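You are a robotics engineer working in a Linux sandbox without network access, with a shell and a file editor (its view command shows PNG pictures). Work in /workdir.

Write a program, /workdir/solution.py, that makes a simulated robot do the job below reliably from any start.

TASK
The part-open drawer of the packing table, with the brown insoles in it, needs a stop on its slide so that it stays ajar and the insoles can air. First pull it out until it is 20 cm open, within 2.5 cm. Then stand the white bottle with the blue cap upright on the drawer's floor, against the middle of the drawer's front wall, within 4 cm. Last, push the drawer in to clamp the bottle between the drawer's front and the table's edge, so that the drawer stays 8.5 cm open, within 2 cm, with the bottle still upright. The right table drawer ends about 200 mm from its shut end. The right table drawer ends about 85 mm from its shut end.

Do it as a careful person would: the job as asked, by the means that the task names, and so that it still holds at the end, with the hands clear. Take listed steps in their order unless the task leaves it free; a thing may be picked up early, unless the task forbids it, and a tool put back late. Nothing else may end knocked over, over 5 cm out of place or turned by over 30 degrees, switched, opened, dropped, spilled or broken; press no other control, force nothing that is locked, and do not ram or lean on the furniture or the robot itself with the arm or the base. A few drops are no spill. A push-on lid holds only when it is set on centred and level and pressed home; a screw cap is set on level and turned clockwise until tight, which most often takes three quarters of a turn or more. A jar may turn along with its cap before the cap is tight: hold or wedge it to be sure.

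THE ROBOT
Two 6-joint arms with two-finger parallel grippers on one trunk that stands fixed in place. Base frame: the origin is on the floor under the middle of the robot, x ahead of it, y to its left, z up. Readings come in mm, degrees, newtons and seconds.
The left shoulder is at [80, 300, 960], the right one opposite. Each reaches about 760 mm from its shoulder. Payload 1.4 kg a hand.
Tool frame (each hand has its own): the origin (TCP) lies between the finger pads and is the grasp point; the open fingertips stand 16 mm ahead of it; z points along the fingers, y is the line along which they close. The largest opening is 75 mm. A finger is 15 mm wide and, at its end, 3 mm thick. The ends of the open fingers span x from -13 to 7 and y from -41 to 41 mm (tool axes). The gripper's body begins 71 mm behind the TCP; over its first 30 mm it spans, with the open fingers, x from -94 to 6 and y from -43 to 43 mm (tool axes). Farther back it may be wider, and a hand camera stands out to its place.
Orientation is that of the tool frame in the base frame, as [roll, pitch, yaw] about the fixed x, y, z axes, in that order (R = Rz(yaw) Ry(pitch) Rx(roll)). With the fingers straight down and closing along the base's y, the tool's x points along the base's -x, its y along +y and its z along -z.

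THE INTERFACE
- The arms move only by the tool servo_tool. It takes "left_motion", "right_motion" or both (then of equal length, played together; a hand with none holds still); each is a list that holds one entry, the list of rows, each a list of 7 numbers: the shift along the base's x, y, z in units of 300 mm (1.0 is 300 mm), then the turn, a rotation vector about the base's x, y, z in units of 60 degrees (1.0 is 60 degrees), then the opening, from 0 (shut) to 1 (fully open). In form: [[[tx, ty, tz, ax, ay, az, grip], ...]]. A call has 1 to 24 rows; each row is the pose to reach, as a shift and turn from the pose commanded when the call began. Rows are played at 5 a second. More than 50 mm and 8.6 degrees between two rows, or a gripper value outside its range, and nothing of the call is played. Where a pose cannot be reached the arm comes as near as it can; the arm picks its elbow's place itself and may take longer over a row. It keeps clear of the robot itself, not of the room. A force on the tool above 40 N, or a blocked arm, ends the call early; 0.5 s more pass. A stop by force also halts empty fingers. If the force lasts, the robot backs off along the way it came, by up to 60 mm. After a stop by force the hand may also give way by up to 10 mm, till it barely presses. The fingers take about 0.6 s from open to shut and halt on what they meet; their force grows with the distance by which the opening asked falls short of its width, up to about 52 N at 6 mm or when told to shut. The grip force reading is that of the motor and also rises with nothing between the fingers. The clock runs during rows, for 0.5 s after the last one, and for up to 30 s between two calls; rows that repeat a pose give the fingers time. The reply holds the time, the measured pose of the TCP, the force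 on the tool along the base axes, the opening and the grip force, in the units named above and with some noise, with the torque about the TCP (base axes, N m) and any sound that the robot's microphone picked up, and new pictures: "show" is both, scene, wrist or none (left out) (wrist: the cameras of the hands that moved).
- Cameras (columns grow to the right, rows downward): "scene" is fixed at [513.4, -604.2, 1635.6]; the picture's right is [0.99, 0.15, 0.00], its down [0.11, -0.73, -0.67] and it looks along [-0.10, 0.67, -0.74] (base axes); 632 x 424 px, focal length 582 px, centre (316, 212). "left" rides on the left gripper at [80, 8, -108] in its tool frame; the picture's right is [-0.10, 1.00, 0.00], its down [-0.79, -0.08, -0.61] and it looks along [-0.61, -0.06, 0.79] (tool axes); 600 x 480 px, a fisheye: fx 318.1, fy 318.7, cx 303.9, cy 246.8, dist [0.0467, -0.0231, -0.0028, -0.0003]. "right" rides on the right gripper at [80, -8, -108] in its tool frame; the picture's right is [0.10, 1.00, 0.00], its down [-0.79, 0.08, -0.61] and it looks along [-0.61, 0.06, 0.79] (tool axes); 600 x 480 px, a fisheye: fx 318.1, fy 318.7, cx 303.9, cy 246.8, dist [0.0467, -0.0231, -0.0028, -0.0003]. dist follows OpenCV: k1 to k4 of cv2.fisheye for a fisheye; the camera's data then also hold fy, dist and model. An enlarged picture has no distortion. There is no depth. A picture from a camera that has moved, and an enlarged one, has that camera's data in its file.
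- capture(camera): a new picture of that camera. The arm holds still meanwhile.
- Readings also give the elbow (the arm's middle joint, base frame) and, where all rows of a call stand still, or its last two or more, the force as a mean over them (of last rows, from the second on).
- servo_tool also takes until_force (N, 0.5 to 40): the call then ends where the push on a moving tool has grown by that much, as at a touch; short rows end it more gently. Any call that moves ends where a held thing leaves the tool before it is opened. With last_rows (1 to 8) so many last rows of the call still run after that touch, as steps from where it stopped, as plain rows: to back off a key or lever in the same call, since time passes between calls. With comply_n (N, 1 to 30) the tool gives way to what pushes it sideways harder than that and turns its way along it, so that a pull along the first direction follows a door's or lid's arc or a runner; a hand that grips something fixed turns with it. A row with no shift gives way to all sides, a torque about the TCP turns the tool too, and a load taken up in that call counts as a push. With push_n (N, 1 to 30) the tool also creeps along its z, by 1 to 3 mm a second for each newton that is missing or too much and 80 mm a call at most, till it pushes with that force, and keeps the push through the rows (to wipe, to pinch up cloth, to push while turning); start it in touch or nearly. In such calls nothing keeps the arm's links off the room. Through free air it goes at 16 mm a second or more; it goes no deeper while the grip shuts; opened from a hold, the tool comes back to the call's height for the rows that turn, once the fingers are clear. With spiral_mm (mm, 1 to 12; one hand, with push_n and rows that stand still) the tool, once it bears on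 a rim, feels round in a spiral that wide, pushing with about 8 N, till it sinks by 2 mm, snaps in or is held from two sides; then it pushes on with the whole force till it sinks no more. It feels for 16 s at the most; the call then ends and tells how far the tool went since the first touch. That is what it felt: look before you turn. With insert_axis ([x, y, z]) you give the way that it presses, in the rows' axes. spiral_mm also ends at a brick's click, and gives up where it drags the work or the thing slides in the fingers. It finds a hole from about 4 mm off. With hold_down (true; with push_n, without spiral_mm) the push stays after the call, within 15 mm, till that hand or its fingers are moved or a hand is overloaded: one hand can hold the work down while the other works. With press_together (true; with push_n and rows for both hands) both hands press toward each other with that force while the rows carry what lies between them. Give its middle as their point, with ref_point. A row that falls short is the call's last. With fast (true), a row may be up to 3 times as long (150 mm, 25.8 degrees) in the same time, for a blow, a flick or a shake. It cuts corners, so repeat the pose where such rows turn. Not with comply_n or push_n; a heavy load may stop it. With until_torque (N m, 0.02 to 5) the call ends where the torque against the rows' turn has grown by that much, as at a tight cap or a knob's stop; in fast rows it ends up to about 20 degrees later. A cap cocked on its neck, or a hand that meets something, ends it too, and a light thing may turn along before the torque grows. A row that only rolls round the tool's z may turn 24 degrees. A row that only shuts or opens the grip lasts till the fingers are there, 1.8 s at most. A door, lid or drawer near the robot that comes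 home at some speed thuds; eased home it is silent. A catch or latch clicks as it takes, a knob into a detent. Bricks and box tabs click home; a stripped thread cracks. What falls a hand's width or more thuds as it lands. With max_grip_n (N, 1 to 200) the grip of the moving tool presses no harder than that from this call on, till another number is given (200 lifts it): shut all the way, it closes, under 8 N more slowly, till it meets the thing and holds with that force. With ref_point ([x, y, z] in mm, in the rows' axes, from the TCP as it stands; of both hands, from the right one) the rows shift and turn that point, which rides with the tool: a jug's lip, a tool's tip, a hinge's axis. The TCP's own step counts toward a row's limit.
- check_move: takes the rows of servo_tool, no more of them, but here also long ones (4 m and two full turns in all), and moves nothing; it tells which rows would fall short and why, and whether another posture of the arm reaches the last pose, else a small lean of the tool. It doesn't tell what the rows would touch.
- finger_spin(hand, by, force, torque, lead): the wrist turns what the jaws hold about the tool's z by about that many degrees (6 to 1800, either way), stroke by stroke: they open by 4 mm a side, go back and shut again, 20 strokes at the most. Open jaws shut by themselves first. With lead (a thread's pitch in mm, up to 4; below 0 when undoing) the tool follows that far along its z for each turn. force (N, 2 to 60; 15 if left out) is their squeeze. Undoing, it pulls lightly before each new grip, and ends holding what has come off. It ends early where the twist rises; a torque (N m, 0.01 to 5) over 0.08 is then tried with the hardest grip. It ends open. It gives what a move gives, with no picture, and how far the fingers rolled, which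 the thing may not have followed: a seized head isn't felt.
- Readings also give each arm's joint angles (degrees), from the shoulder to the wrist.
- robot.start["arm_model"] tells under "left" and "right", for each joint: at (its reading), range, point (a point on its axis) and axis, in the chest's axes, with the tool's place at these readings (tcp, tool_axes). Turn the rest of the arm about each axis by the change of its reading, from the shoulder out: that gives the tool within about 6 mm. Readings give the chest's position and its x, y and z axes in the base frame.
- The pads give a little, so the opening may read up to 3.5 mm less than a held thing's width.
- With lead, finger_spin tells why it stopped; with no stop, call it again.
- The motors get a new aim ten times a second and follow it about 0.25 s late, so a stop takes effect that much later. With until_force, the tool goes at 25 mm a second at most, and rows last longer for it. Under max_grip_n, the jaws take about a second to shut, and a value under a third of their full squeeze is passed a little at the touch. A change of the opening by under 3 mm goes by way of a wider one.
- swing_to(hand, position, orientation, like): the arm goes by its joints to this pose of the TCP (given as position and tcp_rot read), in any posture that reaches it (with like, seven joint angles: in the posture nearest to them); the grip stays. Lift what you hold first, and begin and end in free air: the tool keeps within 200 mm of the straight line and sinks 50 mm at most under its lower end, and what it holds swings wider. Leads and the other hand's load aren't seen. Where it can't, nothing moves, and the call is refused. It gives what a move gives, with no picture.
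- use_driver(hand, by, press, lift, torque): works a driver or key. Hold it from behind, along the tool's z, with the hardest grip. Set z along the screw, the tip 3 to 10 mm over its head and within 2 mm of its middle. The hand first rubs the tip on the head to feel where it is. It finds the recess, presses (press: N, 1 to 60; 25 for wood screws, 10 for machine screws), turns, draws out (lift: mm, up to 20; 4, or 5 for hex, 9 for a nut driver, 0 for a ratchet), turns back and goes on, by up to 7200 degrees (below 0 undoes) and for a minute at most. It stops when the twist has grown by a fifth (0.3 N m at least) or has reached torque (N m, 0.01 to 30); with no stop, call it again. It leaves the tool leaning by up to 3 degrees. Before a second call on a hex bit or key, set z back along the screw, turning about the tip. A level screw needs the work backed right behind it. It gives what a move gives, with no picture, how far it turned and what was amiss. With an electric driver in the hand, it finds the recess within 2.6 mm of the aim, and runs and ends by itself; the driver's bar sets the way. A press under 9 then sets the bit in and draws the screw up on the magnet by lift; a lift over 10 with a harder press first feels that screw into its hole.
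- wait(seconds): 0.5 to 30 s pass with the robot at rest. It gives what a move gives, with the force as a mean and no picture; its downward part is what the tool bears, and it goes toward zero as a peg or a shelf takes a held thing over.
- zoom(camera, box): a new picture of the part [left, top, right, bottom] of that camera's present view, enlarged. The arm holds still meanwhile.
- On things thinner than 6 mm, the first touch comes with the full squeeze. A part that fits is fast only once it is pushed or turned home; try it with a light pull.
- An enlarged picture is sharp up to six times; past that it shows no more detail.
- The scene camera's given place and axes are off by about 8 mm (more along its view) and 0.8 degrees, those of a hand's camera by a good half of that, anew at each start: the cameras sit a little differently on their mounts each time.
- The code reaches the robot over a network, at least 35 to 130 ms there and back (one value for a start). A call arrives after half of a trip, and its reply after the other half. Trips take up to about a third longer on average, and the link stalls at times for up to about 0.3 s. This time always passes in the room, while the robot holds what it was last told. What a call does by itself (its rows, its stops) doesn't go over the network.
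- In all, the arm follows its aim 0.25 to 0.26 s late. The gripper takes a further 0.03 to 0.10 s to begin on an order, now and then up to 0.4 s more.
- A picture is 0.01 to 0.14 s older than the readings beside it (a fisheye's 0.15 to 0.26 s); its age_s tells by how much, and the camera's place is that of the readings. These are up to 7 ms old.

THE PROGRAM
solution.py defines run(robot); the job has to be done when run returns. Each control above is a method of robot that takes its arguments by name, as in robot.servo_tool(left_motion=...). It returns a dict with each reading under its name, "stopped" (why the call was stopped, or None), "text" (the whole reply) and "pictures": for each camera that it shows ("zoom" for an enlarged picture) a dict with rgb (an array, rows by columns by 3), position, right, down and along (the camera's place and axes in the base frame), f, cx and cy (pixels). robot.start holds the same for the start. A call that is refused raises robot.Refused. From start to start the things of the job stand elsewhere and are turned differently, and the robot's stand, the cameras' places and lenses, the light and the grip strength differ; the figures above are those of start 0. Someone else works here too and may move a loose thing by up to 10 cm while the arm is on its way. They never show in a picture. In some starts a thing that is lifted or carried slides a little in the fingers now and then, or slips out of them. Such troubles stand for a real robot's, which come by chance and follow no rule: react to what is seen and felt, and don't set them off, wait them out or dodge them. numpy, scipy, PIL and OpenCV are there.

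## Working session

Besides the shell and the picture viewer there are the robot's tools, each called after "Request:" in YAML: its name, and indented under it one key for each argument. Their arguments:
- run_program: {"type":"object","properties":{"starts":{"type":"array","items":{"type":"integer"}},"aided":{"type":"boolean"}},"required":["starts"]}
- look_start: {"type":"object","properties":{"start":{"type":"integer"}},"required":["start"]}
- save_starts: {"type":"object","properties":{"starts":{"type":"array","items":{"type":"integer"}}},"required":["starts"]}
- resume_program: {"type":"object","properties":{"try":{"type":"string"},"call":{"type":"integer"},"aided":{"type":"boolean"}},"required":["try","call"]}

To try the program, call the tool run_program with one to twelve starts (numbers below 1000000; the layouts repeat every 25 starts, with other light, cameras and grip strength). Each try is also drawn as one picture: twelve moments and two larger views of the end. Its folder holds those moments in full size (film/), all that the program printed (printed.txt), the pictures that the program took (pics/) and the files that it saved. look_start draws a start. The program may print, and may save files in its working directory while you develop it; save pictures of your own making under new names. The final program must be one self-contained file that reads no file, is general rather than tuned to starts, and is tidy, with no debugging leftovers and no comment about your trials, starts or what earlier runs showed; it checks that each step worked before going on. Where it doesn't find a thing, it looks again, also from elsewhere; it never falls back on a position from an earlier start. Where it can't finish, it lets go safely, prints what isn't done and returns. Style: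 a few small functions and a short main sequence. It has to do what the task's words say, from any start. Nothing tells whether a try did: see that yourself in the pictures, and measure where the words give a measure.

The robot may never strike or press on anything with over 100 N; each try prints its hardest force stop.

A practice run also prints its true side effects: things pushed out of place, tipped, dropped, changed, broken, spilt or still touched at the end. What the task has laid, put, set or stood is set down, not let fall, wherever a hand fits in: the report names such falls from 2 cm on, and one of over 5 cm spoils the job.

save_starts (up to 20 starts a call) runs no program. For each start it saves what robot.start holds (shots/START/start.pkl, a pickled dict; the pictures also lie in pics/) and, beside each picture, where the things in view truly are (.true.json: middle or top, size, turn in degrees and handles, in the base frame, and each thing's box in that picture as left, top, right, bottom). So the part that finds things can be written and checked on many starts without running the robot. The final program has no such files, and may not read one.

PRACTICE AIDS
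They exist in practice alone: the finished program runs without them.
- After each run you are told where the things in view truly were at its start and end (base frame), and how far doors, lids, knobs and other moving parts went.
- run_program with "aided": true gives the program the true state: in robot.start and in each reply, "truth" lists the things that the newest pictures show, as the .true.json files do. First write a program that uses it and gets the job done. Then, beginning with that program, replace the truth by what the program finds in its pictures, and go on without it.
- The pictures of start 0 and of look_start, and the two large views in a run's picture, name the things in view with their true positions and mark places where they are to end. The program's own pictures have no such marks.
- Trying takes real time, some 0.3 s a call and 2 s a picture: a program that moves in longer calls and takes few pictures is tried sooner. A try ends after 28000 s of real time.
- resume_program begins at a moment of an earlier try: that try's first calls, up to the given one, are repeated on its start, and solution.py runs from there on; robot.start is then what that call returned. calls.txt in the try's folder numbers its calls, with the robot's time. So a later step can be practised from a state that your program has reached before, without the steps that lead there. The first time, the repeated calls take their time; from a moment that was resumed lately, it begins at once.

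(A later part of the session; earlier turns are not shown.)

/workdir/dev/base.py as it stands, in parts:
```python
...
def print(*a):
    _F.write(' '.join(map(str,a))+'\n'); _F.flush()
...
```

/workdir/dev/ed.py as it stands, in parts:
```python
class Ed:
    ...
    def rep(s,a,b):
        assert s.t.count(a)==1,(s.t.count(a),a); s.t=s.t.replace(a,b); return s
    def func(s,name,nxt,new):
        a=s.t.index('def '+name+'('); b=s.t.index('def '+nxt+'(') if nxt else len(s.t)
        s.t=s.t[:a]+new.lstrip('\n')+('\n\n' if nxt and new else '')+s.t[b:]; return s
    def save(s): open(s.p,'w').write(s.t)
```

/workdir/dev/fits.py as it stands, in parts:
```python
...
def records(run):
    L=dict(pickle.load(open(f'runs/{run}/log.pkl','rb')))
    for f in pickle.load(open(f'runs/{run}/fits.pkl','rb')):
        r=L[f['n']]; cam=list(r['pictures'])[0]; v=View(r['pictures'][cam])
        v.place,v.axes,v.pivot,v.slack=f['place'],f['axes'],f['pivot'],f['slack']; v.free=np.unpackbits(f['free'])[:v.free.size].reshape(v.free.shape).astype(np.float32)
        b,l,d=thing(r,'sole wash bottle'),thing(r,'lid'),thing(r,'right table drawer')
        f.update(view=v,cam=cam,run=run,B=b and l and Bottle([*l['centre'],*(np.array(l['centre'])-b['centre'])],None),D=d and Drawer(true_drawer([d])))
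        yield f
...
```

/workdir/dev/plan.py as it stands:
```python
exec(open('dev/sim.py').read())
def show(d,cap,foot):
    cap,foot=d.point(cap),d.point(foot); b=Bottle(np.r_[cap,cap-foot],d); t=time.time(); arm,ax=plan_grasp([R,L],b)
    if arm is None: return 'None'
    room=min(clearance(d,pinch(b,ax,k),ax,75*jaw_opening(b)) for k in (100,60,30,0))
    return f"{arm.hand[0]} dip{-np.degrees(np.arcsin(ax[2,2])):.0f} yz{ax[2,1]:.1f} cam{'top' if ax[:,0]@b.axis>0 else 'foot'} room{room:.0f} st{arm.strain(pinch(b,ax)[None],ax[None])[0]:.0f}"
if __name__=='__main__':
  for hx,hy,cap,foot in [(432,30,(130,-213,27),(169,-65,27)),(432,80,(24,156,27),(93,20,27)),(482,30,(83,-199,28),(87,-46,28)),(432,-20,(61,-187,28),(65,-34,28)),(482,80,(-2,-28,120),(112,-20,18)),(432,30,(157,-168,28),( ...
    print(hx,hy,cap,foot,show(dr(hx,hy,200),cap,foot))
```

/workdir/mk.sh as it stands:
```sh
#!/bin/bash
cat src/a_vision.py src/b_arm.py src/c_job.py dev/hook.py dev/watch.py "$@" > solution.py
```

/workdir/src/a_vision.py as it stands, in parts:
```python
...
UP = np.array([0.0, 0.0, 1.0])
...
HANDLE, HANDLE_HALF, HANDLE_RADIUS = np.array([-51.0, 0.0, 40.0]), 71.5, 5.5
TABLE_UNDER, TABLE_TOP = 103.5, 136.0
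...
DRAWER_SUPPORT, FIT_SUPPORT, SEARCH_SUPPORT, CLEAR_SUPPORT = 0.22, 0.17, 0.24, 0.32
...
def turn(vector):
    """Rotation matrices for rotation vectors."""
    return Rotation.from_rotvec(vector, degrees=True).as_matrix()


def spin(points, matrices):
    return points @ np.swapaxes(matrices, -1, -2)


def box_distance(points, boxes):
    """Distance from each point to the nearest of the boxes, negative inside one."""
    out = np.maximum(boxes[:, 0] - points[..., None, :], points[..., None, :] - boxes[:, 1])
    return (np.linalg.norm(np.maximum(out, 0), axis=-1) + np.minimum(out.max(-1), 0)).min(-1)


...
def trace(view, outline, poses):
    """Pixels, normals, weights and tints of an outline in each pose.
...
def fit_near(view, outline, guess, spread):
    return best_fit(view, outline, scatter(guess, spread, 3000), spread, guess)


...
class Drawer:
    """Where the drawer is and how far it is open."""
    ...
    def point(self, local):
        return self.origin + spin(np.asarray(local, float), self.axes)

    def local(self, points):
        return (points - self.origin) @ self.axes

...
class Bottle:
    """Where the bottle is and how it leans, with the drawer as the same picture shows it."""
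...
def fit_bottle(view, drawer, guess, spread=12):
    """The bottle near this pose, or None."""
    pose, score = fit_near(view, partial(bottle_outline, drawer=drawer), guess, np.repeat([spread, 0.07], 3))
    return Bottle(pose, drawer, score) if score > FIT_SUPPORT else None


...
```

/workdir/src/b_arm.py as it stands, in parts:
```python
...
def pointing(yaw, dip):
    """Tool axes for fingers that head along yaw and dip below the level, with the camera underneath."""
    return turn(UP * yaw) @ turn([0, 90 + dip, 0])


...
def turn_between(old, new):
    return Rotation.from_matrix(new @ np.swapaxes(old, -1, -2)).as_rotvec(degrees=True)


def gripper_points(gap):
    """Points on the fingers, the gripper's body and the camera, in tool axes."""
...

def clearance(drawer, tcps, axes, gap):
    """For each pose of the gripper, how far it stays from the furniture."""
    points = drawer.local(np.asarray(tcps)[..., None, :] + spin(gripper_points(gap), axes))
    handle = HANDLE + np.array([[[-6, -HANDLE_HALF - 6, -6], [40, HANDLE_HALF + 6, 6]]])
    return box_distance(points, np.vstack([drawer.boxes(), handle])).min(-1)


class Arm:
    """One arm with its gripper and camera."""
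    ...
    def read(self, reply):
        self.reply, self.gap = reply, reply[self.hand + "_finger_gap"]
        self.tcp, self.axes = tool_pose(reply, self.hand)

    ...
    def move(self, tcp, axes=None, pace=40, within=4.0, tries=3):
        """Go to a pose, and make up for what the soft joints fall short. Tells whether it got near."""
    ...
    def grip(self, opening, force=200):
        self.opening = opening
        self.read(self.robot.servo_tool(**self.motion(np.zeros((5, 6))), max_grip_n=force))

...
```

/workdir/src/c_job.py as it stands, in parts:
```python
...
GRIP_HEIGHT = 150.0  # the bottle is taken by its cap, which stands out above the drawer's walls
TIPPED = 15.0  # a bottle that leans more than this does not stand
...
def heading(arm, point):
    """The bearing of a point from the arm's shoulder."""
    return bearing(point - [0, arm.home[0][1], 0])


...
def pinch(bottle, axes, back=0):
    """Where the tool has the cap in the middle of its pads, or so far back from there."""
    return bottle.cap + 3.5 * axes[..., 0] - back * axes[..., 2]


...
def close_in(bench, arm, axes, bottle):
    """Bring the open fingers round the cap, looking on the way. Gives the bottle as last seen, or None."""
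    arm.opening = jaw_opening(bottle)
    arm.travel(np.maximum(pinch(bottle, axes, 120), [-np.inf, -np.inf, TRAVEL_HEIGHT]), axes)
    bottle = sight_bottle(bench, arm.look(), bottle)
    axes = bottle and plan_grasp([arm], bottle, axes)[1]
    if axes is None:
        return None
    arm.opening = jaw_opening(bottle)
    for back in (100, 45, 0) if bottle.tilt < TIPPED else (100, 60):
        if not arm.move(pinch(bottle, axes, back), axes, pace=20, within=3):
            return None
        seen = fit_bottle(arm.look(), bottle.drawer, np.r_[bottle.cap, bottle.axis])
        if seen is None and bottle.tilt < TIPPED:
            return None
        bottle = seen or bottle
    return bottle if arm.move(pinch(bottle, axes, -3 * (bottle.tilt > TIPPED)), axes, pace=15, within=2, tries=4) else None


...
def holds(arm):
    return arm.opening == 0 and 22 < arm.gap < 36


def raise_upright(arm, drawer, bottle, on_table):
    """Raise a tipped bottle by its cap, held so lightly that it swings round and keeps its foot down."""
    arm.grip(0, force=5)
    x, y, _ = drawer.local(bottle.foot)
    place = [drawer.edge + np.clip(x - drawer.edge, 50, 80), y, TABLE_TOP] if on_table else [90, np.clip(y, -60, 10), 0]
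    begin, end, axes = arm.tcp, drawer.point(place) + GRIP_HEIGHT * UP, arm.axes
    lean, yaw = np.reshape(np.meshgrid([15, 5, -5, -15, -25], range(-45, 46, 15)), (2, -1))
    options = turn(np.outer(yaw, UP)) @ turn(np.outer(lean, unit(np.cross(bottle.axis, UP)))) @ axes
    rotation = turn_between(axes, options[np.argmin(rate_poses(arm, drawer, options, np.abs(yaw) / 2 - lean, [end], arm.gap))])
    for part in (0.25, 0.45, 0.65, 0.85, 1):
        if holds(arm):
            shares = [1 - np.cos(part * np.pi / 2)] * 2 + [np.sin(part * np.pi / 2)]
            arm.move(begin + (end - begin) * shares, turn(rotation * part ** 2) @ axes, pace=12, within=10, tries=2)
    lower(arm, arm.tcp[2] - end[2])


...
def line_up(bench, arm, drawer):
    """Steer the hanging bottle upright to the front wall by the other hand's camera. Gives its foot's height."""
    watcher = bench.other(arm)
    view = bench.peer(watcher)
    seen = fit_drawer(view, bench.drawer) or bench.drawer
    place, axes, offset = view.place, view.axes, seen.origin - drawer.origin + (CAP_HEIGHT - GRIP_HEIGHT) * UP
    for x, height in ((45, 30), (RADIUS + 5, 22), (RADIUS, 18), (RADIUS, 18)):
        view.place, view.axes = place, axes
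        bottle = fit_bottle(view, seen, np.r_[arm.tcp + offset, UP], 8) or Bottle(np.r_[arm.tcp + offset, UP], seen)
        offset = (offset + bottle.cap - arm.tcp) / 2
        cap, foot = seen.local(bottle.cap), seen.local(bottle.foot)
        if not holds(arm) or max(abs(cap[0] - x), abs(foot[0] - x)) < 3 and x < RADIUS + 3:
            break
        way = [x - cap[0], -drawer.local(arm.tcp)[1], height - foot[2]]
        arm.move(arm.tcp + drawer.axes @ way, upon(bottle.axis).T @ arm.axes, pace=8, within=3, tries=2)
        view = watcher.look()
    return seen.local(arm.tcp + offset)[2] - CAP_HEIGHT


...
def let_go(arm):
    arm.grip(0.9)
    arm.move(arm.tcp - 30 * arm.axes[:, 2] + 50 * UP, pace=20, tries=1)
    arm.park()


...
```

```bash
cd /workdir && awk '$1+0>=68 && $1+0<=93 || /^ |^>>/ {print}' runs/023_start36/trace.txt | awk '/^68 /{p=1} p{print} /^93 /{exit}' | cut -c1-230; echo ....; awk '/^230 /{p=1} p{print} /^248 /{exit}' runs/023_start36/trace.txt | cut -c1-230
```

```text
68 capture {'camera': 'right'} B[509.0, -98.0, 732.0] tilt 90 cap[499.0, -172.0, 732.0] open 198.3
   drawer 0.31 [427.8  34.1 702.9  -0.4 202.4] err [ 2.8  4.1 -1.1 -0.4  4.1] fix [0.5 1.1 1.5] 0.8 s
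   search_bottle 0.43 cap [  75.9 -204.4   29.9] foot [ 98.6 -53.1  30.1] tilt 90 | true cap [  74. -202.   28.] foot [ 94.5 -50.4  28. ] abs err [3.3 1.1 0.8] 1.4 s
>> plan_grasp
   pose ('right', 'yaw', -57, 'dip', 77, 'y_z', -0.15, 'room', 8) 0.1 s
69 R t 118.7 5 d [  0.7  20.6 -73.7] [-9.5  0.2 -2.9] -> [487.6, -154.4, 830.8] [-171.1, -10.0, -100.3] F [-6.0, -3.9, -0.4] gap 46.4 0.0 
70 capture {'camera': 'right'} B[509.0, -98.0, 732.0] tilt 90 cap[499.0, -172.0, 732.0] open 198.3
   fit_bottle 0.4 cap [  75.  -201.7   35.2] foot [100.4 -50.8  33.1] tilt 89 | true cap [  74. -202.   28.] foot [ 94.5 -50.4  28. ] abs err [2.4 3.9 6. ] 1.7 s
71 R t 121.6 3 d [  5.7  -5.5 -33.8] [ 0.1 -0.2 -0.2] -> [497.6, -155.3, 800.0] [-170.4, -9.5, -100.4] F [1.8, 1.9, 0.9] gap 46.4 0.1 
72 R t 122.6 2 d [-4.3 -4.6 -3. ] [-0.2  0.6 -0.2] -> [491.1, -160.3, 791.8] [-171.4, -10.3, -100.3] F [1.3, 1.1, 0.6] gap 46.4 0.0 
73 R t 123.6 2 d [2.2 0.4 5.2] [ 0.4 -0.5 -0.1] -> [491.5, -162.6, 792.2] [-171.6, -10.3, -100.5] F [-1.2, 0.4, -0.6] gap 46.4 0.1 
74 capture {'camera': 'right'} B[509.0, -98.0, 732.0] tilt 90 cap[499.0, -172.0, 732.0] open 198.3
   fit_bottle 0.36 cap [  73.2 -202.2   34.4] foot [ 99.4 -51.5  38.1] tilt 91 | true cap [  74. -202.   28.] foot [ 94.5 -50.4  28. ] abs err [0.6 3.3 5.3] 1.8 s
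75 R t 127.2 5 d [  7.9 -10.  -57.3] [ 0.4 -0.7  0.1] -> [503.9, -169.6, 745.0] [-169.6, -9.1, -100.9] F [-2.0, -0.9, 1.3] gap 46.4 0.1 
76 R t 128.2 2 d [ -4.5  -3.  -10.1] [-0.5  1.4  0.2] -> [498.5, -174.4, 734.3] [-171.3, -10.1, -100.1] F [-7.1, -3.7, 3.0] gap 46.4 0.1 
77 R t 129.2 2 d [0.9 1.8 0.6] [ 0.2 -0.4 -0.3] -> [499.4, -173.8, 733.5] [-171.0, -9.9, -100.4] F [-4.7, -2.0, 0.8] gap 46.4 0.1 
>> raise_upright
78 R t 131.6 5 d [0. 0. 0.] [0. 0. 0.] -> [500.0, -174.2, 734.3] [-171.1, -10.0, -100.6] F [-4.5, -2.5, 1.6] gap 31.7 3.6 
79 R t 133.4 6 d [ 1.  11.9 47.8] [-0.9 -0.2  2.8] -> [494.2, -165.7, 765.2] [-172.5, -11.4, -98.2] F [-1.2, -1.3, -2.6] gap 31.0 5.0 
80 R t 134.6 3 d [ 6.8  3.4 16.9] [ 0.3 -1.8  0.7] -> [501.8, -161.1, 782.9] [-170.8, -10.6, -97.4] F [2.5, 0.8, -3.1] gap 31.0 4.1 
81 R t 136.2 5 d [ 1.2 24.3 32.5] [-2.4 -0.5  5.8] -> [504.2, -138.1, 814.9] [-169.7, -12.8, -92.3] F [-0.3, -0.5, -3.4] gap 31.0 3.3 
82 R t 137.8 5 d [ 1.8 38.5 25.8] [-3.5 -0.3 10.3] -> [508.6, -95.5, 852.4] [-168.5, -15.3, -82.1] F [-10.3, -8.1, -1.6] gap 30.7 2.8 
83 R t 139.0 3 d [ -2.6  -4.1 -11.7] [-1.1  0.9 -0.2] -> [509.0, -100.2, 850.4] [-168.4, -16.9, -82.0] F [-0.1, -0.3, 1.9] gap 30.7 3.0 
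84 R t 140.6 5 d [ 0.6 45.7  5.3] [-4.2  0.2 13. ] -> [510.6, -58.8, 857.3] [-169.5, -21.6, -69.1] F [-3.9, -5.9, 1.6] gap 30.7 3.0 
85 R t 142.2 5 d [ 2.  40.8  1.8] [-3.7 -0.4 12.9] -> [513.8, -19.3, 861.6] [-170.9, -25.3, -55.9] F [-8.2, -10.0, 0.4] gap 30.7 2.9 
>> lower 2.4949973477397407
86 R t 143.2 2 d [-0.  -0.  -2.5] [0. 0. 0.] -> [514.1, -18.8, 861.7] [-170.8, -25.3, -56.0] F [-0.6, -1.0, 3.0] gap 30.7 2.7 
>> let_go
87 R t 145.0 5 d [0. 0. 0.] [0. 0. 0.] -> [511.3, -17.5, 851.7] [-172.1, -25.0, -55.0] F [-3.9, -6.1, 0.1] gap 67.8 0.0 
88 R t 146.8 5 d [-10.6   7.9  76.9] [0. 0. 0.] -> [509.4, 2.1, 924.7] [-167.5, -23.9, -56.5] F [-4.1, -6.1, -0.8] gap 67.8 0.0 
89 R t 151.0 18 d [-111.2 -301.3  -40.2] [  33.    -0.9 -122.7] -> [386.2, -307.7, 881.8] [176.4, -0.7, -177.0] F [6.3, 0.2, -0.6] gap 67.8 0.0 
90 R t 152.0 2 d [12.   8.5  2.7] [-4.  -1.1 -2.4] -> [397.3, -300.2, 887.0] [180.0, 1.0, -179.7] F [-2.1, -1.0, -0.8] gap 67.8 0.1 
91 capture {'camera': 'scene'} B[525.0, -41.0, 732.0] tilt 90 cap[562.0, -106.0, 732.0] open 198.3
   drawer 0.47 [425.6  34.9 700.9  -0.5 197.2] err [ 0.6  4.9 -3.1 -0.5 -1.1] fix [-0.2 -0.1 -0.3] 0.5 s
92 capture {'camera': 'right'} B[525.0, -41.0, 732.0] tilt 90 cap[562.0, -106.0, 732.0] open 198.3
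   drawer 0.37 [426.5  29.6 701.4  -0.5 197.2] err [ 1.5 -0.4 -2.6 -0.5 -1.1] fix [3.1 1.4 1.5] 1.0 s
93 capture {'camera': 'left'} B[525.0, -41.0, 732.0] tilt 90 cap[562.0, -106.0, 732.0] open 198.3
....
230 capture {'camera': 'left'} B[516.0, 22.0, 732.0] tilt 90 cap[483.0, -45.0, 732.0] open 198.0
   drawer 0.39 [423.   28.4 711.1  -0.3 195.6] err [-2.  -1.6  7.1 -0.3 -2.4] fix [ 3.5  0.4 -1.5] 0.9 s
   search_bottle 0.44 cap [ 56.9 -77.4  27.8] foot [123.3  60.4  30.1] tilt 91 | true cap [ 58. -75.  28.] foot [125.6  62.3  28. ] abs err [-3.6 -4.3  6.9] 1.6 s
>> plan_grasp
   pose ('left', 'yaw', -99, 'dip', 70, 'y_z', -0.11, 'room', 7) 0.1 s
231 L t 395.5 5 d [  7.6  -2.  -66.9] [-9.6  4.9 -0.5] -> [480.1, -20.9, 839.7] [-173.1, -18.9, -118.6] F [1.4, -1.0, 3.0] gap 46.4 0.0 
232 L t 396.5 2 d [ 3.3  2.5 -5.7] [0.1 0.5 0.2] -> [481.5, -19.3, 827.6] [-174.5, -19.0, -118.1] F [-6.1, 1.7, -0.4] gap 46.4 0.1 
233 L t 397.5 2 d [1.9 0.9 6.4] [-0.4 -0.7  0.2] -> [484.4, -17.2, 826.9] [-173.9, -19.0, -118.0] F [2.8, -2.0, -0.3] gap 46.4 0.0 
234 capture {'camera': 'left'} B[516.0, 22.0, 732.0] tilt 90 cap[483.0, -45.0, 732.0] open 198.0
   fit_bottle 0.42 cap [ 61.7 -79.3  31. ] foot [123.3  60.8  29.3] tilt 89 | true cap [ 58. -75.  28.] foot [125.6  62.3  28. ] abs err [ 1.2 -6.2 10.1] 1.8 s
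235 L t 400.6 3 d [  1.5 -16.6 -27.3] [-0.1 -0.2 -0.1] -> [488.9, -29.0, 810.2] [-173.0, -19.2, -118.1] F [-4.3, 2.9, 0.6] gap 46.4 0.0 
236 L t 401.6 2 d [ -3.   -4.8 -10.6] [ 0.4  0.4 -0.3] -> [485.6, -35.2, 800.5] [-173.4, -19.3, -118.4] F [-3.7, 2.3, 0.8] gap 46.4 0.2 
237 capture {'camera': 'left'} B[516.0, 22.0, 732.0] tilt 90 cap[483.0, -45.0, 732.0] open 198.0
   fit_bottle 0.35 cap [ 59.2 -81.5  29.4] foot [121.9  58.1  25.6] tilt 89 | true cap [ 58. -75.  28.] foot [125.6  62.3  28. ] abs err [-1.3 -8.4  8.5] 1.9 s
238 L t 405.4 6 d [ -5.6 -22.1 -61.7] [0.3 0.  0.1] -> [478.3, -56.6, 737.5] [-173.9, -19.4, -118.3] F [-6.4, 4.1, 2.0] gap 46.7 0.2 
239 L t 406.5 2 d [ 1.7 -0.7  1.3] [ 0.2 -0.4  0.2] -> [481.4, -58.9, 737.3] [-173.5, -18.9, -118.1] F [1.9, -1.7, 1.0] gap 46.4 0.0 
240 L t 407.5 2 d [-1.4  1.6  1.5] [-0.1  0.2 -0.2] -> [479.8, -58.1, 737.2] [-174.0, -18.9, -117.9] F [-3.7, 2.7, 1.1] gap 46.4 0.0 
>> raise_upright
241 L t 409.7 5 d [0. 0. 0.] [0. 0. 0.] -> [479.8, -58.0, 737.7] [-174.0, -18.9, -118.0] F [-2.1, 0.9, 1.5] gap 37.4 4.9 
>> lower -117.8445217553658
>> let_go
242 L t 411.6 5 d [0. 0. 0.] [0. 0. 0.] -> [480.3, -57.8, 736.6] [-173.9, -18.7, -118.0] F [2.2, 0.1, 0.3] gap 67.5 0.1 
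243 L t 413.2 5 d [ 1.7  9.9 78.3] [0. 0. 0.] -> [478.4, -48.2, 802.0] [-175.2, -18.4, -117.7] F [1.5, -1.8, -0.9] gap 67.5 0.1 
244 L t 414.6 4 d [  0.   0. 102.] [0. 0. 0.] -> [488.1, -53.6, 914.9] [-171.0, -18.5, -119.1] F [-0.6, 0.3, 0.2] gap 67.5 0.1 
245 L t 417.4 11 d [-90.3 355.9 -29.5] [ 18.4 -12.  -61.8] -> [390.7, 306.3, 881.2] [177.1, -0.6, -179.2] F [3.7, -0.5, -0.2] gap 67.5 0.0 
246 L t 418.3 2 d [ 7.1 -4.   4.2] [-2.5 -0.8 -0.9] -> [395.8, 301.7, 885.7] [179.4, 0.4, 179.9] F [-1.2, -1.0, -0.8] gap 67.5 0.1 
247 capture {'camera': 'scene'} B[517.0, 23.0, 732.0] tilt 90 cap[486.0, -45.0, 732.0] open 198.5
   drawer 0.48 [423.5  32.5 701.8   0.  198.5] err [-1.5  2.5 -2.2  0.  -0. ] fix [-0.1  0.2  0. ] 0.6 s
248 capture {'camera': 'right'} B[517.0, 23.0, 732.0] tilt 90 cap[486.0, -45.0, 732.0] open 198.5
```

```bash
cd /workdir && ls runs/023_start36/film runs/023_start36/pics | head -40; cat dev/f2.py
```

```text
runs/023_start36/film:
00_0s.png
01_37s.png
02_74s.png
03_119s.png
04_178s.png
05_258s.png
06_315s.png
07_396s.png
08_447s.png
09_518s.png
10_551s.png
11_627s.png

runs/023_start36/pics:
000_left.json
000_left.png
000_right.json
000_right.png
000_scene.json
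000_scene.png
001_scene.json
001_scene.png
002_right.json
002_right.png
003_left.json
003_left.png
008_left.json
008_left.png
021_left.json
021_left.png
026_scene.json
026_scene.png
030_right.json
030_right.png
034_right.json
034_right.png
036_right.json
036_right.png
040_right.json
import sys; sys.path[:0]=['src','dev']
from fits import *
ims=[]
for a in sys.argv[1:]:
    run,ns=a.split(':'); F={(str(f['n'])+('d' if f['fn']=='fit_drawer' else '')):f for f in records(run)}
    ims+=[cv2.resize(picture(F[n]),(420,330),interpolation=cv2.INTER_AREA) for n in ns.split(',')]
save(ims,3)
```

```bash
cd /workdir && awk '/^50 /{p=1} p{print} /^63 /{exit}' runs/023_start41/trace.txt | cut -c1-230; echo ....; awk '/^93 /{p=1} p{print} /^103 /{exit}' runs/023_start41/trace.txt | cut -c1-230;  echo ....; awk '/^150 /{p=1} p{print} /^159 /{exit}' runs/023_start41/trace.txt | cut -c1-230; ls runs/023_start41/film
```

```text
50 capture {'camera': 'right'} B[518.0, -96.0, 732.0] tilt 90 cap[518.0, -171.0, 732.0] open 202.7
   drawer 0.33 [472.4  36.4 703.7  -0.6 204.8] err [ 2.4  6.4 -0.3 -0.6  2.1] fix [ 0.1  1.  -2.9] 0.9 s
   search_bottle 0.38 cap [  48.2 -199.8   30.8] foot [ 48.6 -46.8  30.5] tilt 90 | true cap [  48. -201.   28.] foot [ 48. -48.  28.] abs err [0.5 7.1 2.4] 2.0 s
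>> plan_grasp
   pose ('right', 'yaw', -9, 'dip', 89, 'y_z', 0.01, 'room', 1) 0.1 s
51 R t 90.0 5 d [  9.    2.9 -66.1] [ 0.9 -1.  -0.4] -> [521.0, -159.3, 841.8] [178.6, 0.0, 89.3] F [-0.2, -0.4, 2.0] gap 46.8 0.1 
52 R t 91.1 2 d [-3.7 -0.9 -7.4] [-0.1  0.7 -0. ] -> [515.5, -160.7, 830.7] [179.4, 0.2, 89.2] F [-0.9, -0.5, 0.4] gap 46.8 0.1 
53 R t 92.2 2 d [1.8 0.5 3.7] [ 0.1 -0.1  0.1] -> [516.2, -160.2, 833.6] [179.4, 0.2, 89.2] F [-4.8, 0.0, -0.6] gap 46.8 0.0 
54 capture {'camera': 'right'} B[518.0, -96.0, 732.0] tilt 90 cap[518.0, -171.0, 732.0] open 202.7
   fit_bottle 0.4 cap [  49.5 -199.7   30.5] foot [ 42.6 -46.8  30. ] tilt 90 | true cap [  48. -201.   28.] foot [ 48. -48.  28.] abs err [1.7 7.2 2.2] 1.6 s
55 R t 95.2 3 d [  2.8   0.1 -39.4] [ 0.1 -0.1  0.1] -> [521.6, -159.5, 799.6] [178.9, -0.3, 89.2] F [-1.2, 1.3, 1.7] gap 46.8 0.1 
56 R t 96.3 2 d [-2.6 -0.6 -5.4] [-0.4  0.4  0.1] -> [516.5, -160.2, 790.0] [179.6, 0.0, 89.2] F [2.0, 0.0, 0.7] gap 46.8 0.1 
57 R t 97.5 2 d [2.5 0.1 4.2] [-0.1 -0.3  0.1] -> [517.1, -159.6, 792.4] [179.6, 0.0, 89.2] F [2.3, 0.7, -0.3] gap 46.8 0.0 
58 capture {'camera': 'right'} B[518.0, -96.0, 732.0] tilt 90 cap[518.0, -171.0, 732.0] open 202.7
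   fit_bottle 0.41 cap [  48.7 -199.2   30.8] foot [ 40.6 -46.5  31.8] tilt 90 | true cap [  48. -201.   28.] foot [ 48. -48.  28.] abs err [0.9 7.7 2.5] 1.6 s
59 R t 101.2 6 d [  1.9  -0.2 -60.9] [-0.1 -0.3  0.1] -> [537.3, -148.2, 768.5] [175.4, -2.4, 89.8] F [-3.9, 1.3, 11.0] gap 46.8 0.0 
60 R t 102.6 4 d [-18.3 -11.6 -37. ] [-2.5  3.9 -0.5] -> [537.5, -147.9, 765.3] [175.8, -2.1, 89.7] F [-5.2, 2.0, 23.1] gap 46.9 0.6 
61 R t 104.1 4 d [-18.5 -11.9 -33.8] [-2.2  3.5 -0.4] -> [534.6, -148.4, 756.4] [176.9, -1.8, 89.6] F [-6.2, 3.5, 31.2] gap 46.8 0.1 
62 R t 105.3 4 d [-15.6 -11.4 -24.9] [-1.9  2.4 -0.3] -> [535.9, -143.6, 767.6] [176.6, -3.2, 89.7] F [-0.4, 1.1, 2.8] gap 46.8 0.1 stopped in row 3 (right hand): the arm was blocked (hand on something outside); the commanded pose
63 R t 107.0 5 d [  0.    0.  136.4] [0. 0. 0.] -> [532.1, -147.6, 882.1] [178.2, -2.0, 89.7] F [-0.4, 0.4, -3.7] gap 46.8 0.1 
....
93 capture {'camera': 'right'} B[529.0, -94.0, 731.0] tilt 91 cap[529.0, -169.0, 731.0] open 195.6
   drawer 0.32 [479.9  39.9 703.5  -1.  196.5] err [ 2.9  9.9 -0.5 -1.   0.9] fix [ 0.4  1.1 -3.3] 0.9 s
   search_bottle 0.37 cap [  51.1 -198.6   26.8] foot [ 52.6 -45.6  25.4] tilt 89 | true cap [  52. -199.   27.] foot [ 52. -46.  27.] abs err [-1.4  9.5 -0.7] 1.8 s
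>> plan_grasp
   pose ('right', 'yaw', 79, 'dip', 80, 'y_z', 0.03, 'room', -1) 0.1 s
94 R t 163.3 5 d [  8.7  -8.6 -70.8] [ 9.9 -2.1 -0.9] -> [527.0, -168.7, 837.3] [177.4, -9.5, 88.8] F [-0.4, 0.2, 1.8] gap 46.8 0.1 
95 R t 164.3 2 d [-2.4 -3.7 -7.8] [-0.   1.   0.1] -> [521.4, -174.1, 826.8] [179.0, -9.4, 88.6] F [-4.8, 0.4, 0.6] gap 46.8 0.1 
96 R t 165.4 2 d [3.2 1.7 2.7] [ 0.  -0.5  0. ] -> [522.3, -173.3, 827.6] [178.8, -9.5, 88.7] F [-5.7, 0.5, 0.0] gap 46.8 0.1 
97 capture {'camera': 'right'} B[529.0, -94.0, 731.0] tilt 91 cap[529.0, -169.0, 731.0] open 195.6
   fit_bottle 0.38 cap [  53.2 -201.9   28.9] foot [ 47.  -49.1  24.4] tilt 88 | true cap [  52. -199.   27.] foot [ 52. -46.  27.] abs err [0.7 6.2 1.4] 1.7 s
98 R t 168.5 3 d [  5.6   4.1 -35.5] [-0.1 -0.3 -0. ] -> [531.0, -169.6, 798.2] [178.0, -9.7, 89.0] F [-6.1, -1.1, 1.7] gap 46.8 0.1 
99 R t 169.5 2 d [-3.1  0.4 -6.1] [-0.2  0.4 -0.2] -> [534.0, -167.8, 796.5] [177.0, -10.0, 89.2] F [2.2, -0.7, 3.5] gap 46.8 0.0 
100 R t 170.6 2 d [-6.1 -1.4 -4.4] [-0.5  1.4 -0.2] -> [534.0, -167.9, 796.4] [177.1, -9.9, 88.8] F [6.0, -0.5, 4.3] gap 46.8 0.1 
101 capture {'camera': 'right'} B[529.0, -94.0, 732.0] tilt 90 cap[529.0, -168.0, 732.0] open 195.6
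   fit_bottle 0.36 cap [  51.7 -199.9   29.8] foot [ 43.9 -47.2  24.8] tilt 88 | true cap [  52. -198.   28.] foot [ 52. -45.  28.] abs err [-0.8  7.2  1.3] 1.6 s
102 R t 174.1 6 d [ -5.6  11.1 -65.5] [-0.4  1.3  0.2] -> [546.6, -149.2, 784.8] [174.4, -13.1, 89.4] F [2.9, 1.2, 0.0] gap 46.8 0.0 stopped in row 6 (right hand): the force on the tool passed its limit at 40 N (the readings are f
103 R t 175.5 4 d [  0.    0.  119.2] [0. 0. 0.] -> [542.5, -151.1, 893.8] [175.6, -12.8, 89.1] F [-1.6, -0.4, -1.1] gap 46.8 0.1 
....
150 capture {'camera': 'right'} B[537.0, -90.0, 732.0] tilt 90 cap[538.0, -165.0, 732.0] open 187.4
   drawer 0.33 [487.2  39.  704.9  -0.4 187.9] err [ 1.2  9.   0.9 -0.4  0.5] fix [ 0.3  1.1 -2.9] 0.8 s
   search_bottle 0.37 cap [  51.7 -194.3   29.9] foot [ 51.5 -41.3  29.4] tilt 90 | true cap [  52. -195.   28.] foot [ 50. -42.  28.] abs err [-0.5  9.3  2.8] 1.8 s
>> plan_grasp
   pose ('right', 'yaw', 88, 'dip', 80, 'y_z', 0.01, 'room', 1) 0.1 s
151 R t 259.5 5 d [  8.9  -4.5 -69.7] [10.4 -0.6 -0.6] -> [538.3, -165.5, 836.9] [179.2, -9.8, 89.7] F [-5.7, -1.1, 1.2] gap 46.8 0.1 
152 R t 260.7 2 d [-1.5 -3.8 -2.9] [0.  0.5 0.1] -> [535.2, -170.3, 830.5] [-179.7, -9.8, 89.3] F [-4.3, -1.1, -0.2] gap 46.8 0.1 
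153 R t 261.7 2 d [1.6 1.  3.5] [-0.  -0.6  0.3] -> [536.2, -169.4, 831.0] [179.9, -9.8, 89.6] F [1.4, -0.4, 0.1] gap 46.8 0.1 
154 capture {'camera': 'right'} B[537.0, -90.0, 732.0] tilt 90 cap[538.0, -165.0, 732.0] open 187.4
   fit_bottle 0.38 cap [  52.9 -197.5   29.3] foot [ 45.9 -44.7  26.5] tilt 89 | true cap [  52. -195.   28.] foot [ 50. -42.  28.] abs err [0.7 6.1 2.2] 1.7 s
155 R t 264.8 3 d [  2.1   3.8 -37.1] [ 0.  -0.2  0.1] -> [540.0, -167.5, 801.0] [179.2, -9.9, 89.9] F [0.1, 0.1, 1.4] gap 46.8 0.1 
156 R t 265.8 2 d [-1.7  1.9 -7.1] [-0.1  0.5 -0.1] -> [539.6, -166.3, 796.1] [178.9, -10.0, 90.0] F [0.7, 0.3, 1.2] gap 46.8 0.0 
157 capture {'camera': 'right'} B[537.0, -90.0, 732.0] tilt 90 cap[538.0, -165.0, 732.0] open 187.4
   fit_bottle 0.36 cap [  51.1 -195.2   28.7] foot [ 43.9 -42.5  23.9] tilt 88 | true cap [  52. -195.   28.] foot [ 50. -42.  28.] abs err [-1.1  8.4  1.6] 1.6 s
158 R t 269.4 6 d [ -2.7  13.7 -64.8] [-0.2  0.7 -0.1] -> [554.9, -140.8, 775.9] [175.9, -12.9, 90.7] F [-6.0, -1.1, 14.4] gap 46.8 0.1 
159 R t 271.0 5 d [  0.    0.  128.1] [0. 0. 0.] -> [530.3, -149.1, 846.4] [-178.3, -10.4, 89.7] F [0.6, 0.5, -0.9] gap 46.8 0.1 
00_0s.png
01_30s.png
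02_55s.png
03_84s.png
04_116s.png
05_146s.png
06_180s.png
07_213s.png
08_262s.png
09_325s.png
10_340s.png
11_371s.png
```

```bash
cd /workdir && python dev/f2.py 023_start9:145,147,150,154,157,161
```

```text
(no output)
```

View /workdir/pics/a.png

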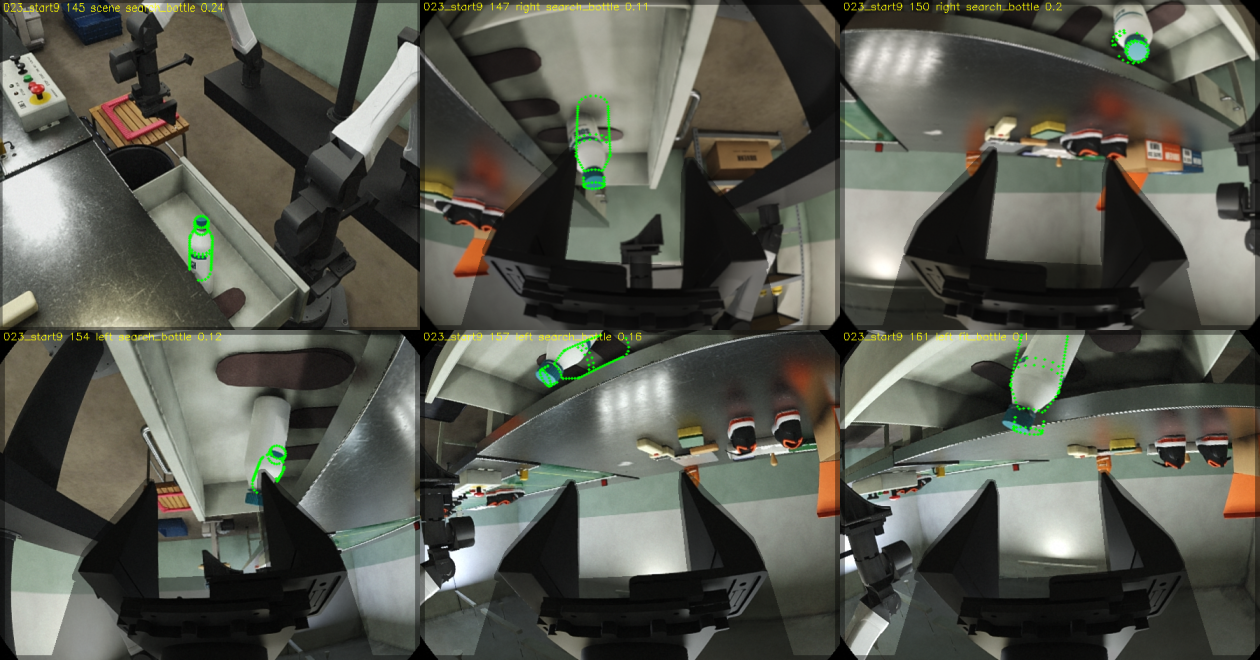

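```bash
cd /workdir && cat dev/ed.py && python - <<'E'
import sys; sys.path.insert(0,'dev')
from ed import Ed
b=Ed('src/b_arm.py')
b.func('clearance','''def clearance(drawer, tcps, axes, gap):
    """For each pose of the gripper, how far it stays from the furniture, whose thin walls are padded outside."""
    points = drawer.local(np.asarray(tcps)[..., None, :] + spin(gripper_points(gap), axes))
    boxes = np.vstack([drawer.boxes(), [HANDLE + np.array([[-6, -HANDLE_HALF - 6, -6], [40, HANDLE_HALF + 6, 6]])]])
    boxes[1, 0, 0] -= 25
    boxes[2:4, :, 1] += [[-60, 0], [0, 60]]
    return box_distance(points, boxes).min(-1)
''')
b.save()
a=Ed('src/a_vision.py')
a.func('fit_bottle','''def fit_bottle(view, drawer, guess, spread=12, sway=0.07):
    """The bottle near this pose, or None."""
    pose, score = fit_near(view, partial(bottle_outline, drawer=drawer), guess, np.repeat([spread, sway], 3))
    return Bottle(pose, drawer, score) if score > FIT_SUPPORT else None
''')
a.save()
c=Ed('src/c_job.py')
c.rep('return bottle.cap + 3.5 * axes[..., 0] - back * axes[..., 2]','return bottle.cap + 3 * (bottle.tilt > TIPPED) * bottle.axis + 3.5 * axes[..., 0] - back * axes[..., 2]')
c.rep('pinch(bottle, axes, -3 * (bottle.tilt > TIPPED))','pinch(bottle, axes)')
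c.rep('22 < arm.gap < 36','22 < arm.gap < 42')
c.func('raise_upright','''def raise_upright(arm, drawer, bottle, on_table):
    """Raise a tipped bottle by its cap, held so lightly that it swings round and comes to hang."""
    arm.grip(0, force=5)
    x, y, _ = drawer.local((bottle.foot + bottle.cap) / 2)
    place = [max(x, drawer.edge + 30), y, TABLE_TOP] if on_table else [85, np.clip(y, -130, 130), 0]
    begin, end, axes = arm.tcp, drawer.point(place) + (GRIP_HEIGHT + 30) * UP, arm.axes
    rotation = turn_between(axes, pointing(heading(arm, end), 45))
    for part in (0.25, 0.45, 0.65, 0.85, 1):
        if holds(arm):
            shares = [1 - np.cos(part * np.pi / 2)] * 2 + [np.sin(part * np.pi / 2)]
            arm.move(begin + (end - begin) * shares, turn(rotation * part ** 4) @ axes, pace=12, within=10, tries=2)
''')
c.rep('''        raise_upright(arm, drawer, bottle, on_table)
        let_go(arm)
        return False
''','''        raise_upright(arm, drawer, bottle, on_table)
''')
c.rep('np.r_[arm.tcp + offset, UP], 8) or','np.r_[arm.tcp + offset, UP], 8, 0.18) or')
c.save()
E
python dev/plan.py; cat dev/fits.py
```

```text
class Ed:
    def __init__(s,p): s.p=p; s.t=open(p).read()
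    def rep(s,a,b):
        assert s.t.count(a)==1,(s.t.count(a),a); s.t=s.t.replace(a,b); return s
    def func(s,name,nxt,new):
        a=s.t.index('def '+name+'('); b=s.t.index('def '+nxt+'(') if nxt else len(s.t)
        s.t=s.t[:a]+new.lstrip('\n')+('\n\n' if nxt and new else '')+s.t[b:]; return s
    def save(s): open(s.p,'w').write(s.t)
432 30 (130, -213, 27) (169, -65, 27) r dip63 yz-0.4 camtop room-1 st0
432 80 (24, 156, 27) (93, 20, 27) l dip77 yz-0.2 camtop room-8 st0
482 30 (83, -199, 28) (87, -46, 28) r dip75 yz-0.2 camtop room6 st0
432 -20 (61, -187, 28) (65, -34, 28) r dip89 yz-0.0 camtop room9 st0
482 80 (-2, -28, 120) (112, -20, 18) l dip72 yz0.1 camtop room2 st0
432 30 (157, -168, 28) (84, -33, 28) r dip66 yz-0.4 camtop room2 st0
482 80 (35, 137, 28) (115, 6, 28) l dip80 yz0.0 camtop room-7 st0
432 30 (28, -200, 28) (28, -47, 28) r dip90 yz-0.0 camfoot room-6 st0
432 30 (28, 120, 28) (28, -33, 28) l dip90 yz0.0 camtop room-6 st0
432 30 (10, 0, 28) (163, 0, 28) l dip80 yz-0.2 camtop room-0 st0
432 30 (158, 0, 28) (5, 0, 28) l dip60 yz0.0 camfoot room-7 st8
432 30 (168, -20, 135) (62, -20, 20) l dip33 yz0.0 camfoot room-2 st0
432 30 (236, -47, 289) (236, -47, 136) r dip20 yz0.0 camfoot room102 st0
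482 30 (236, -76, 289) (236, -76, 136) r dip10 yz0.0 camfoot room78 st0
482 80 (222, -51, 289) (222, -51, 136) l dip10 yz0.0 camfoot room85 st0
432 30 (90, -20, 153) (90, -20, 0) l dip30 yz0.0 camfoot room14 st0
432 30 (230, -190, 164) (230, -37, 164) r dip60 yz0.5 camfoot room1 st0
import sys; sys.path[:0]=['src','dev']
from t1 import *
from functools import partial
def thing(r,name): return ([t for t in r.get('truth',[]) if t['name']==name]+[None])[0]
def records(run):
    L=dict(pickle.load(open(f'runs/{run}/log.pkl','rb')))
    for f in pickle.load(open(f'runs/{run}/fits.pkl','rb')):
        r=L[f['n']]; cam=list(r['pictures'])[0]; v=View(r['pictures'][cam])
        v.place,v.axes,v.pivot,v.slack=f['place'],f['axes'],f['pivot'],f['slack']; v.free=np.unpackbits(f['free'])[:v.free.size].reshape(v.free.shape).astype(np.float32)
        b,l,d=thing(r,'sole wash bottle'),thing(r,'lid'),thing(r,'right table drawer')
        f.update(view=v,cam=cam,run=run,B=b and l and Bottle([*l['centre'],*(np.array(l['centre'])-b['centre'])],None),D=d and Drawer(true_drawer([d])))
        yield f
def picture(f,pose=None,k=1):
    v=f['view']; pose=f['pose'] if pose is None else pose
    o=drawer_outline if f['fn']=='fit_drawer' else partial(bottle_outline,drawer=Drawer(f['drawer']))
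    im=cv2.resize((v.rgb*(0.6+0.4*v.free[...,None])).astype(np.uint8),None,fx=k,fy=k,interpolation=cv2.INTER_CUBIC)
    if pose is not None: draw(v,o,pose,k,im)
    cv2.putText(im,f"{f['run']} {f['n']} {f['cam']} {f['fn']} {f['score']}",(4,14),0,.5,(255,255,0),1)
    return im
if __name__=='__main__':
    run=sys.argv[1]; want=sys.argv[2:]
    F={(str(f['n'])+('d' if f['fn']=='fit_drawer' else '')):f for f in records(run)}
    save([picture(F[w]) for w in want],3 if len(want)>4 else 2)Traceback (most recent call last):
  File "<stdin>", line 4, in <module>
TypeError: Ed.func() missing 1 required positional argument: 'new'
```

```bash
cd /workdir && cat > dev/ed.py <<'E'
import ast
class Ed:
    def __init__(s,p): s.p=p; s.t=open(p).read()
    def rep(s,a,b):
        assert s.t.count(a)==1,(s.t.count(a),a); s.t=s.t.replace(a,b); return s
    def func(s,name,new):
        n=[x for x in ast.walk(ast.parse(s.t)) if isinstance(x,ast.FunctionDef) and x.name==name]; assert len(n)==1,name
        L=s.t.split('\n'); L[n[0].lineno-1:n[0].end_lineno+(0 if new else 2)]=new.strip('\n').split('\n') if new else []
        s.t='\n'.join(L); return s
    def save(s): open(s.p,'w').write(s.t)
E
python - <<'E'
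import sys; sys.path.insert(0,'dev')
from ed import Ed
b=Ed('src/b_arm.py')
b.func('clearance','''def clearance(drawer, tcps, axes, gap):
    """For each pose of the gripper, how far it stays from the furniture, whose thin walls are padded outside."""
    points = drawer.local(np.asarray(tcps)[..., None, :] + spin(gripper_points(gap), axes))
    boxes = np.vstack([drawer.boxes(), [HANDLE + np.array([[-6, -HANDLE_HALF - 6, -6], [40, HANDLE_HALF + 6, 6]])]])
    boxes[1, 0, 0] -= 25
    boxes[2:4, :, 1] += [[-60, 0], [0, 60]]
    return box_distance(points, boxes).min(-1)
''')
b.save()
a=Ed('src/a_vision.py')
a.func('fit_bottle','''def fit_bottle(view, drawer, guess, spread=12, sway=0.07):
    """The bottle near this pose, or None."""
    pose, score = fit_near(view, partial(bottle_outline, drawer=drawer), guess, np.repeat([spread, sway], 3))
    return Bottle(pose, drawer, score) if score > FIT_SUPPORT else None
''')
a.save()
c=Ed('src/c_job.py')
c.rep('return bottle.cap + 3.5 * axes[..., 0] - back * axes[..., 2]','return bottle.cap + 3 * (bottle.tilt > TIPPED) * bottle.axis + 3.5 * axes[..., 0] - back * axes[..., 2]')
c.rep('pinch(bottle, axes, -3 * (bottle.tilt > TIPPED))','pinch(bottle, axes)')
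c.rep('22 < arm.gap < 36','22 < arm.gap < 42')
c.func('raise_upright','''def raise_upright(arm, drawer, bottle, on_table):
    """Raise a tipped bottle by its cap, held so lightly that it swings round and comes to hang."""
    arm.grip(0, force=5)
    x, y, _ = drawer.local((bottle.foot + bottle.cap) / 2)
    place = [max(x, drawer.edge + 30), y, TABLE_TOP] if on_table else [85, np.clip(y, -130, 130), 0]
    begin, end, axes = arm.tcp, drawer.point(place) + (GRIP_HEIGHT + 30) * UP, arm.axes
    rotation = turn_between(axes, pointing(heading(arm, end), 45))
    for part in (0.25, 0.45, 0.65, 0.85, 1):
        if holds(arm):
            shares = [1 - np.cos(part * np.pi / 2)] * 2 + [np.sin(part * np.pi / 2)]
            arm.move(begin + (end - begin) * shares, turn(rotation * part ** 4) @ axes, pace=12, within=10, tries=2)
''')
c.rep('''        raise_upright(arm, drawer, bottle, on_table)
        let_go(arm)
        return False
''','''        raise_upright(arm, drawer, bottle, on_table)
''')
c.rep('np.r_[arm.tcp + offset, UP], 8) or','np.r_[arm.tcp + offset, UP], 8, 0.18) or')
c.save()
E
python dev/plan.py
cat > dev/sway.py <<'E'
import sys; sys.path[:0]=['src','dev']
from fits import *
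rng=np.random.default_rng(1); out=[]
for run in sys.argv[1:]:
    T=open(f'runs/{run}/trace.txt').read()
    import re
    ns=set()
    for blk in re.findall(r'>> line_up(.*?)>> lower',T,re.S): ns|=set(map(int,re.findall(r'(\d+) capture',blk)))
    for f in records(run):
        if f['fn']=='fit_bottle' and f['n'] in ns and f['ok']:
            d=Drawer(f['drawer']); ref=Bottle(f['pose'],d); row=[run[4:],f['n'],f['score']]
            for tilt in (0,15,28):
                g=np.r_[f['guess'][:3],turn(turn(UP*rng.uniform(-40,40))@[0,tilt*rng.choice([-1,1]),0])@UP]
                b=fit_bottle(f['view'],d,g,8,.18); row+=[b and f"{b.score:.2f}/{(b.foot-ref.foot).round().astype(int)}"]
            print(*row)
E
python dev/sway.py 023_start47 023_start39 023_start6
```

```text
432 30 (130, -213, 27) (169, -65, 27) r dip75 yz-0.3 camtop room-5 st0
432 80 (24, 156, 27) (93, 20, 27) None
482 30 (83, -199, 28) (87, -46, 28) r dip75 yz-0.2 camtop room6 st0
432 -20 (61, -187, 28) (65, -34, 28) r dip89 yz-0.0 camtop room9 st0
482 80 (-2, -28, 120) (112, -20, 18) l dip71 yz-0.1 camtop room4 st0
432 30 (157, -168, 28) (84, -33, 28) r dip61 yz-0.4 camtop room1 st0
482 80 (35, 137, 28) (115, 6, 28) l dip81 yz-0.1 camtop room-5 st5
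432 30 (28, -200, 28) (28, -47, 28) r dip68 yz0.3 camtop room-3 st0
432 30 (28, 120, 28) (28, -33, 28) l dip68 yz0.3 camfoot room-3 st0
432 30 (10, 0, 28) (163, 0, 28) l dip80 yz-0.2 camtop room-4 st0
432 30 (158, 0, 28) (5, 0, 28) None
432 30 (168, -20, 135) (62, -20, 20) l dip43 yz0.0 camfoot room-3 st0
432 30 (236, -47, 289) (236, -47, 136) r dip20 yz0.0 camfoot room102 st0
482 30 (236, -76, 289) (236, -76, 136) r dip10 yz0.0 camfoot room78 st0
482 80 (222, -51, 289) (222, -51, 136) l dip10 yz0.0 camfoot room85 st0
432 30 (90, -20, 153) (90, -20, 0) l dip30 yz0.0 camfoot room14 st0
432 30 (230, -190, 164) (230, -37, 164) r dip60 yz0.5 camfoot room1 st0
start47 64 0.35 0.35/[0 0 0] 0.35/[0 0 0] 0.35/[0 0 0]
start47 67 0.33 0.33/[0 0 0] 0.33/[0 0 0] 0.33/[0 0 0]
start47 69 0.26 0.27/[ 1 16  3] 0.28/[  3 -11  -2] 0.28/[  4 -11  -2]
start47 72 0.27 0.29/[1 6 1] 0.29/[0 6 1] 0.29/[1 6 1]
start39 101 0.22 0.22/[0 0 0] 0.22/[0 0 0] 0.22/[0 0 0]
start39 104 0.21 0.21/[0 0 0] 0.21/[0 0 1] 0.21/[ 0 -2  1]
start39 106 0.18 0.19/[  1 -12   3] 0.19/[ 4 21 -3] 0.19/[ 4 21 -4]
start39 109 0.19 0.19/[  1 -16   1] 0.19/[  1 -15   0] 0.20/[  1 -12   0]
start6 69 0.33 0.33/[0 0 0] 0.33/[0 0 0] 0.33/[0 0 0]
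start6 72 0.3 0.30/[0 0 0] 0.30/[0 0 0] 0.30/[0 0 0]
start6 74 0.22 0.24/[  1 -10  -1] 0.24/[  1 -11  -1] 0.30/[ 3 22 -7]
start6 77 0.25 0.24/[  2 -11  -2] 0.24/[  2 -11  -2] 0.25/[-2  7 -5]
```

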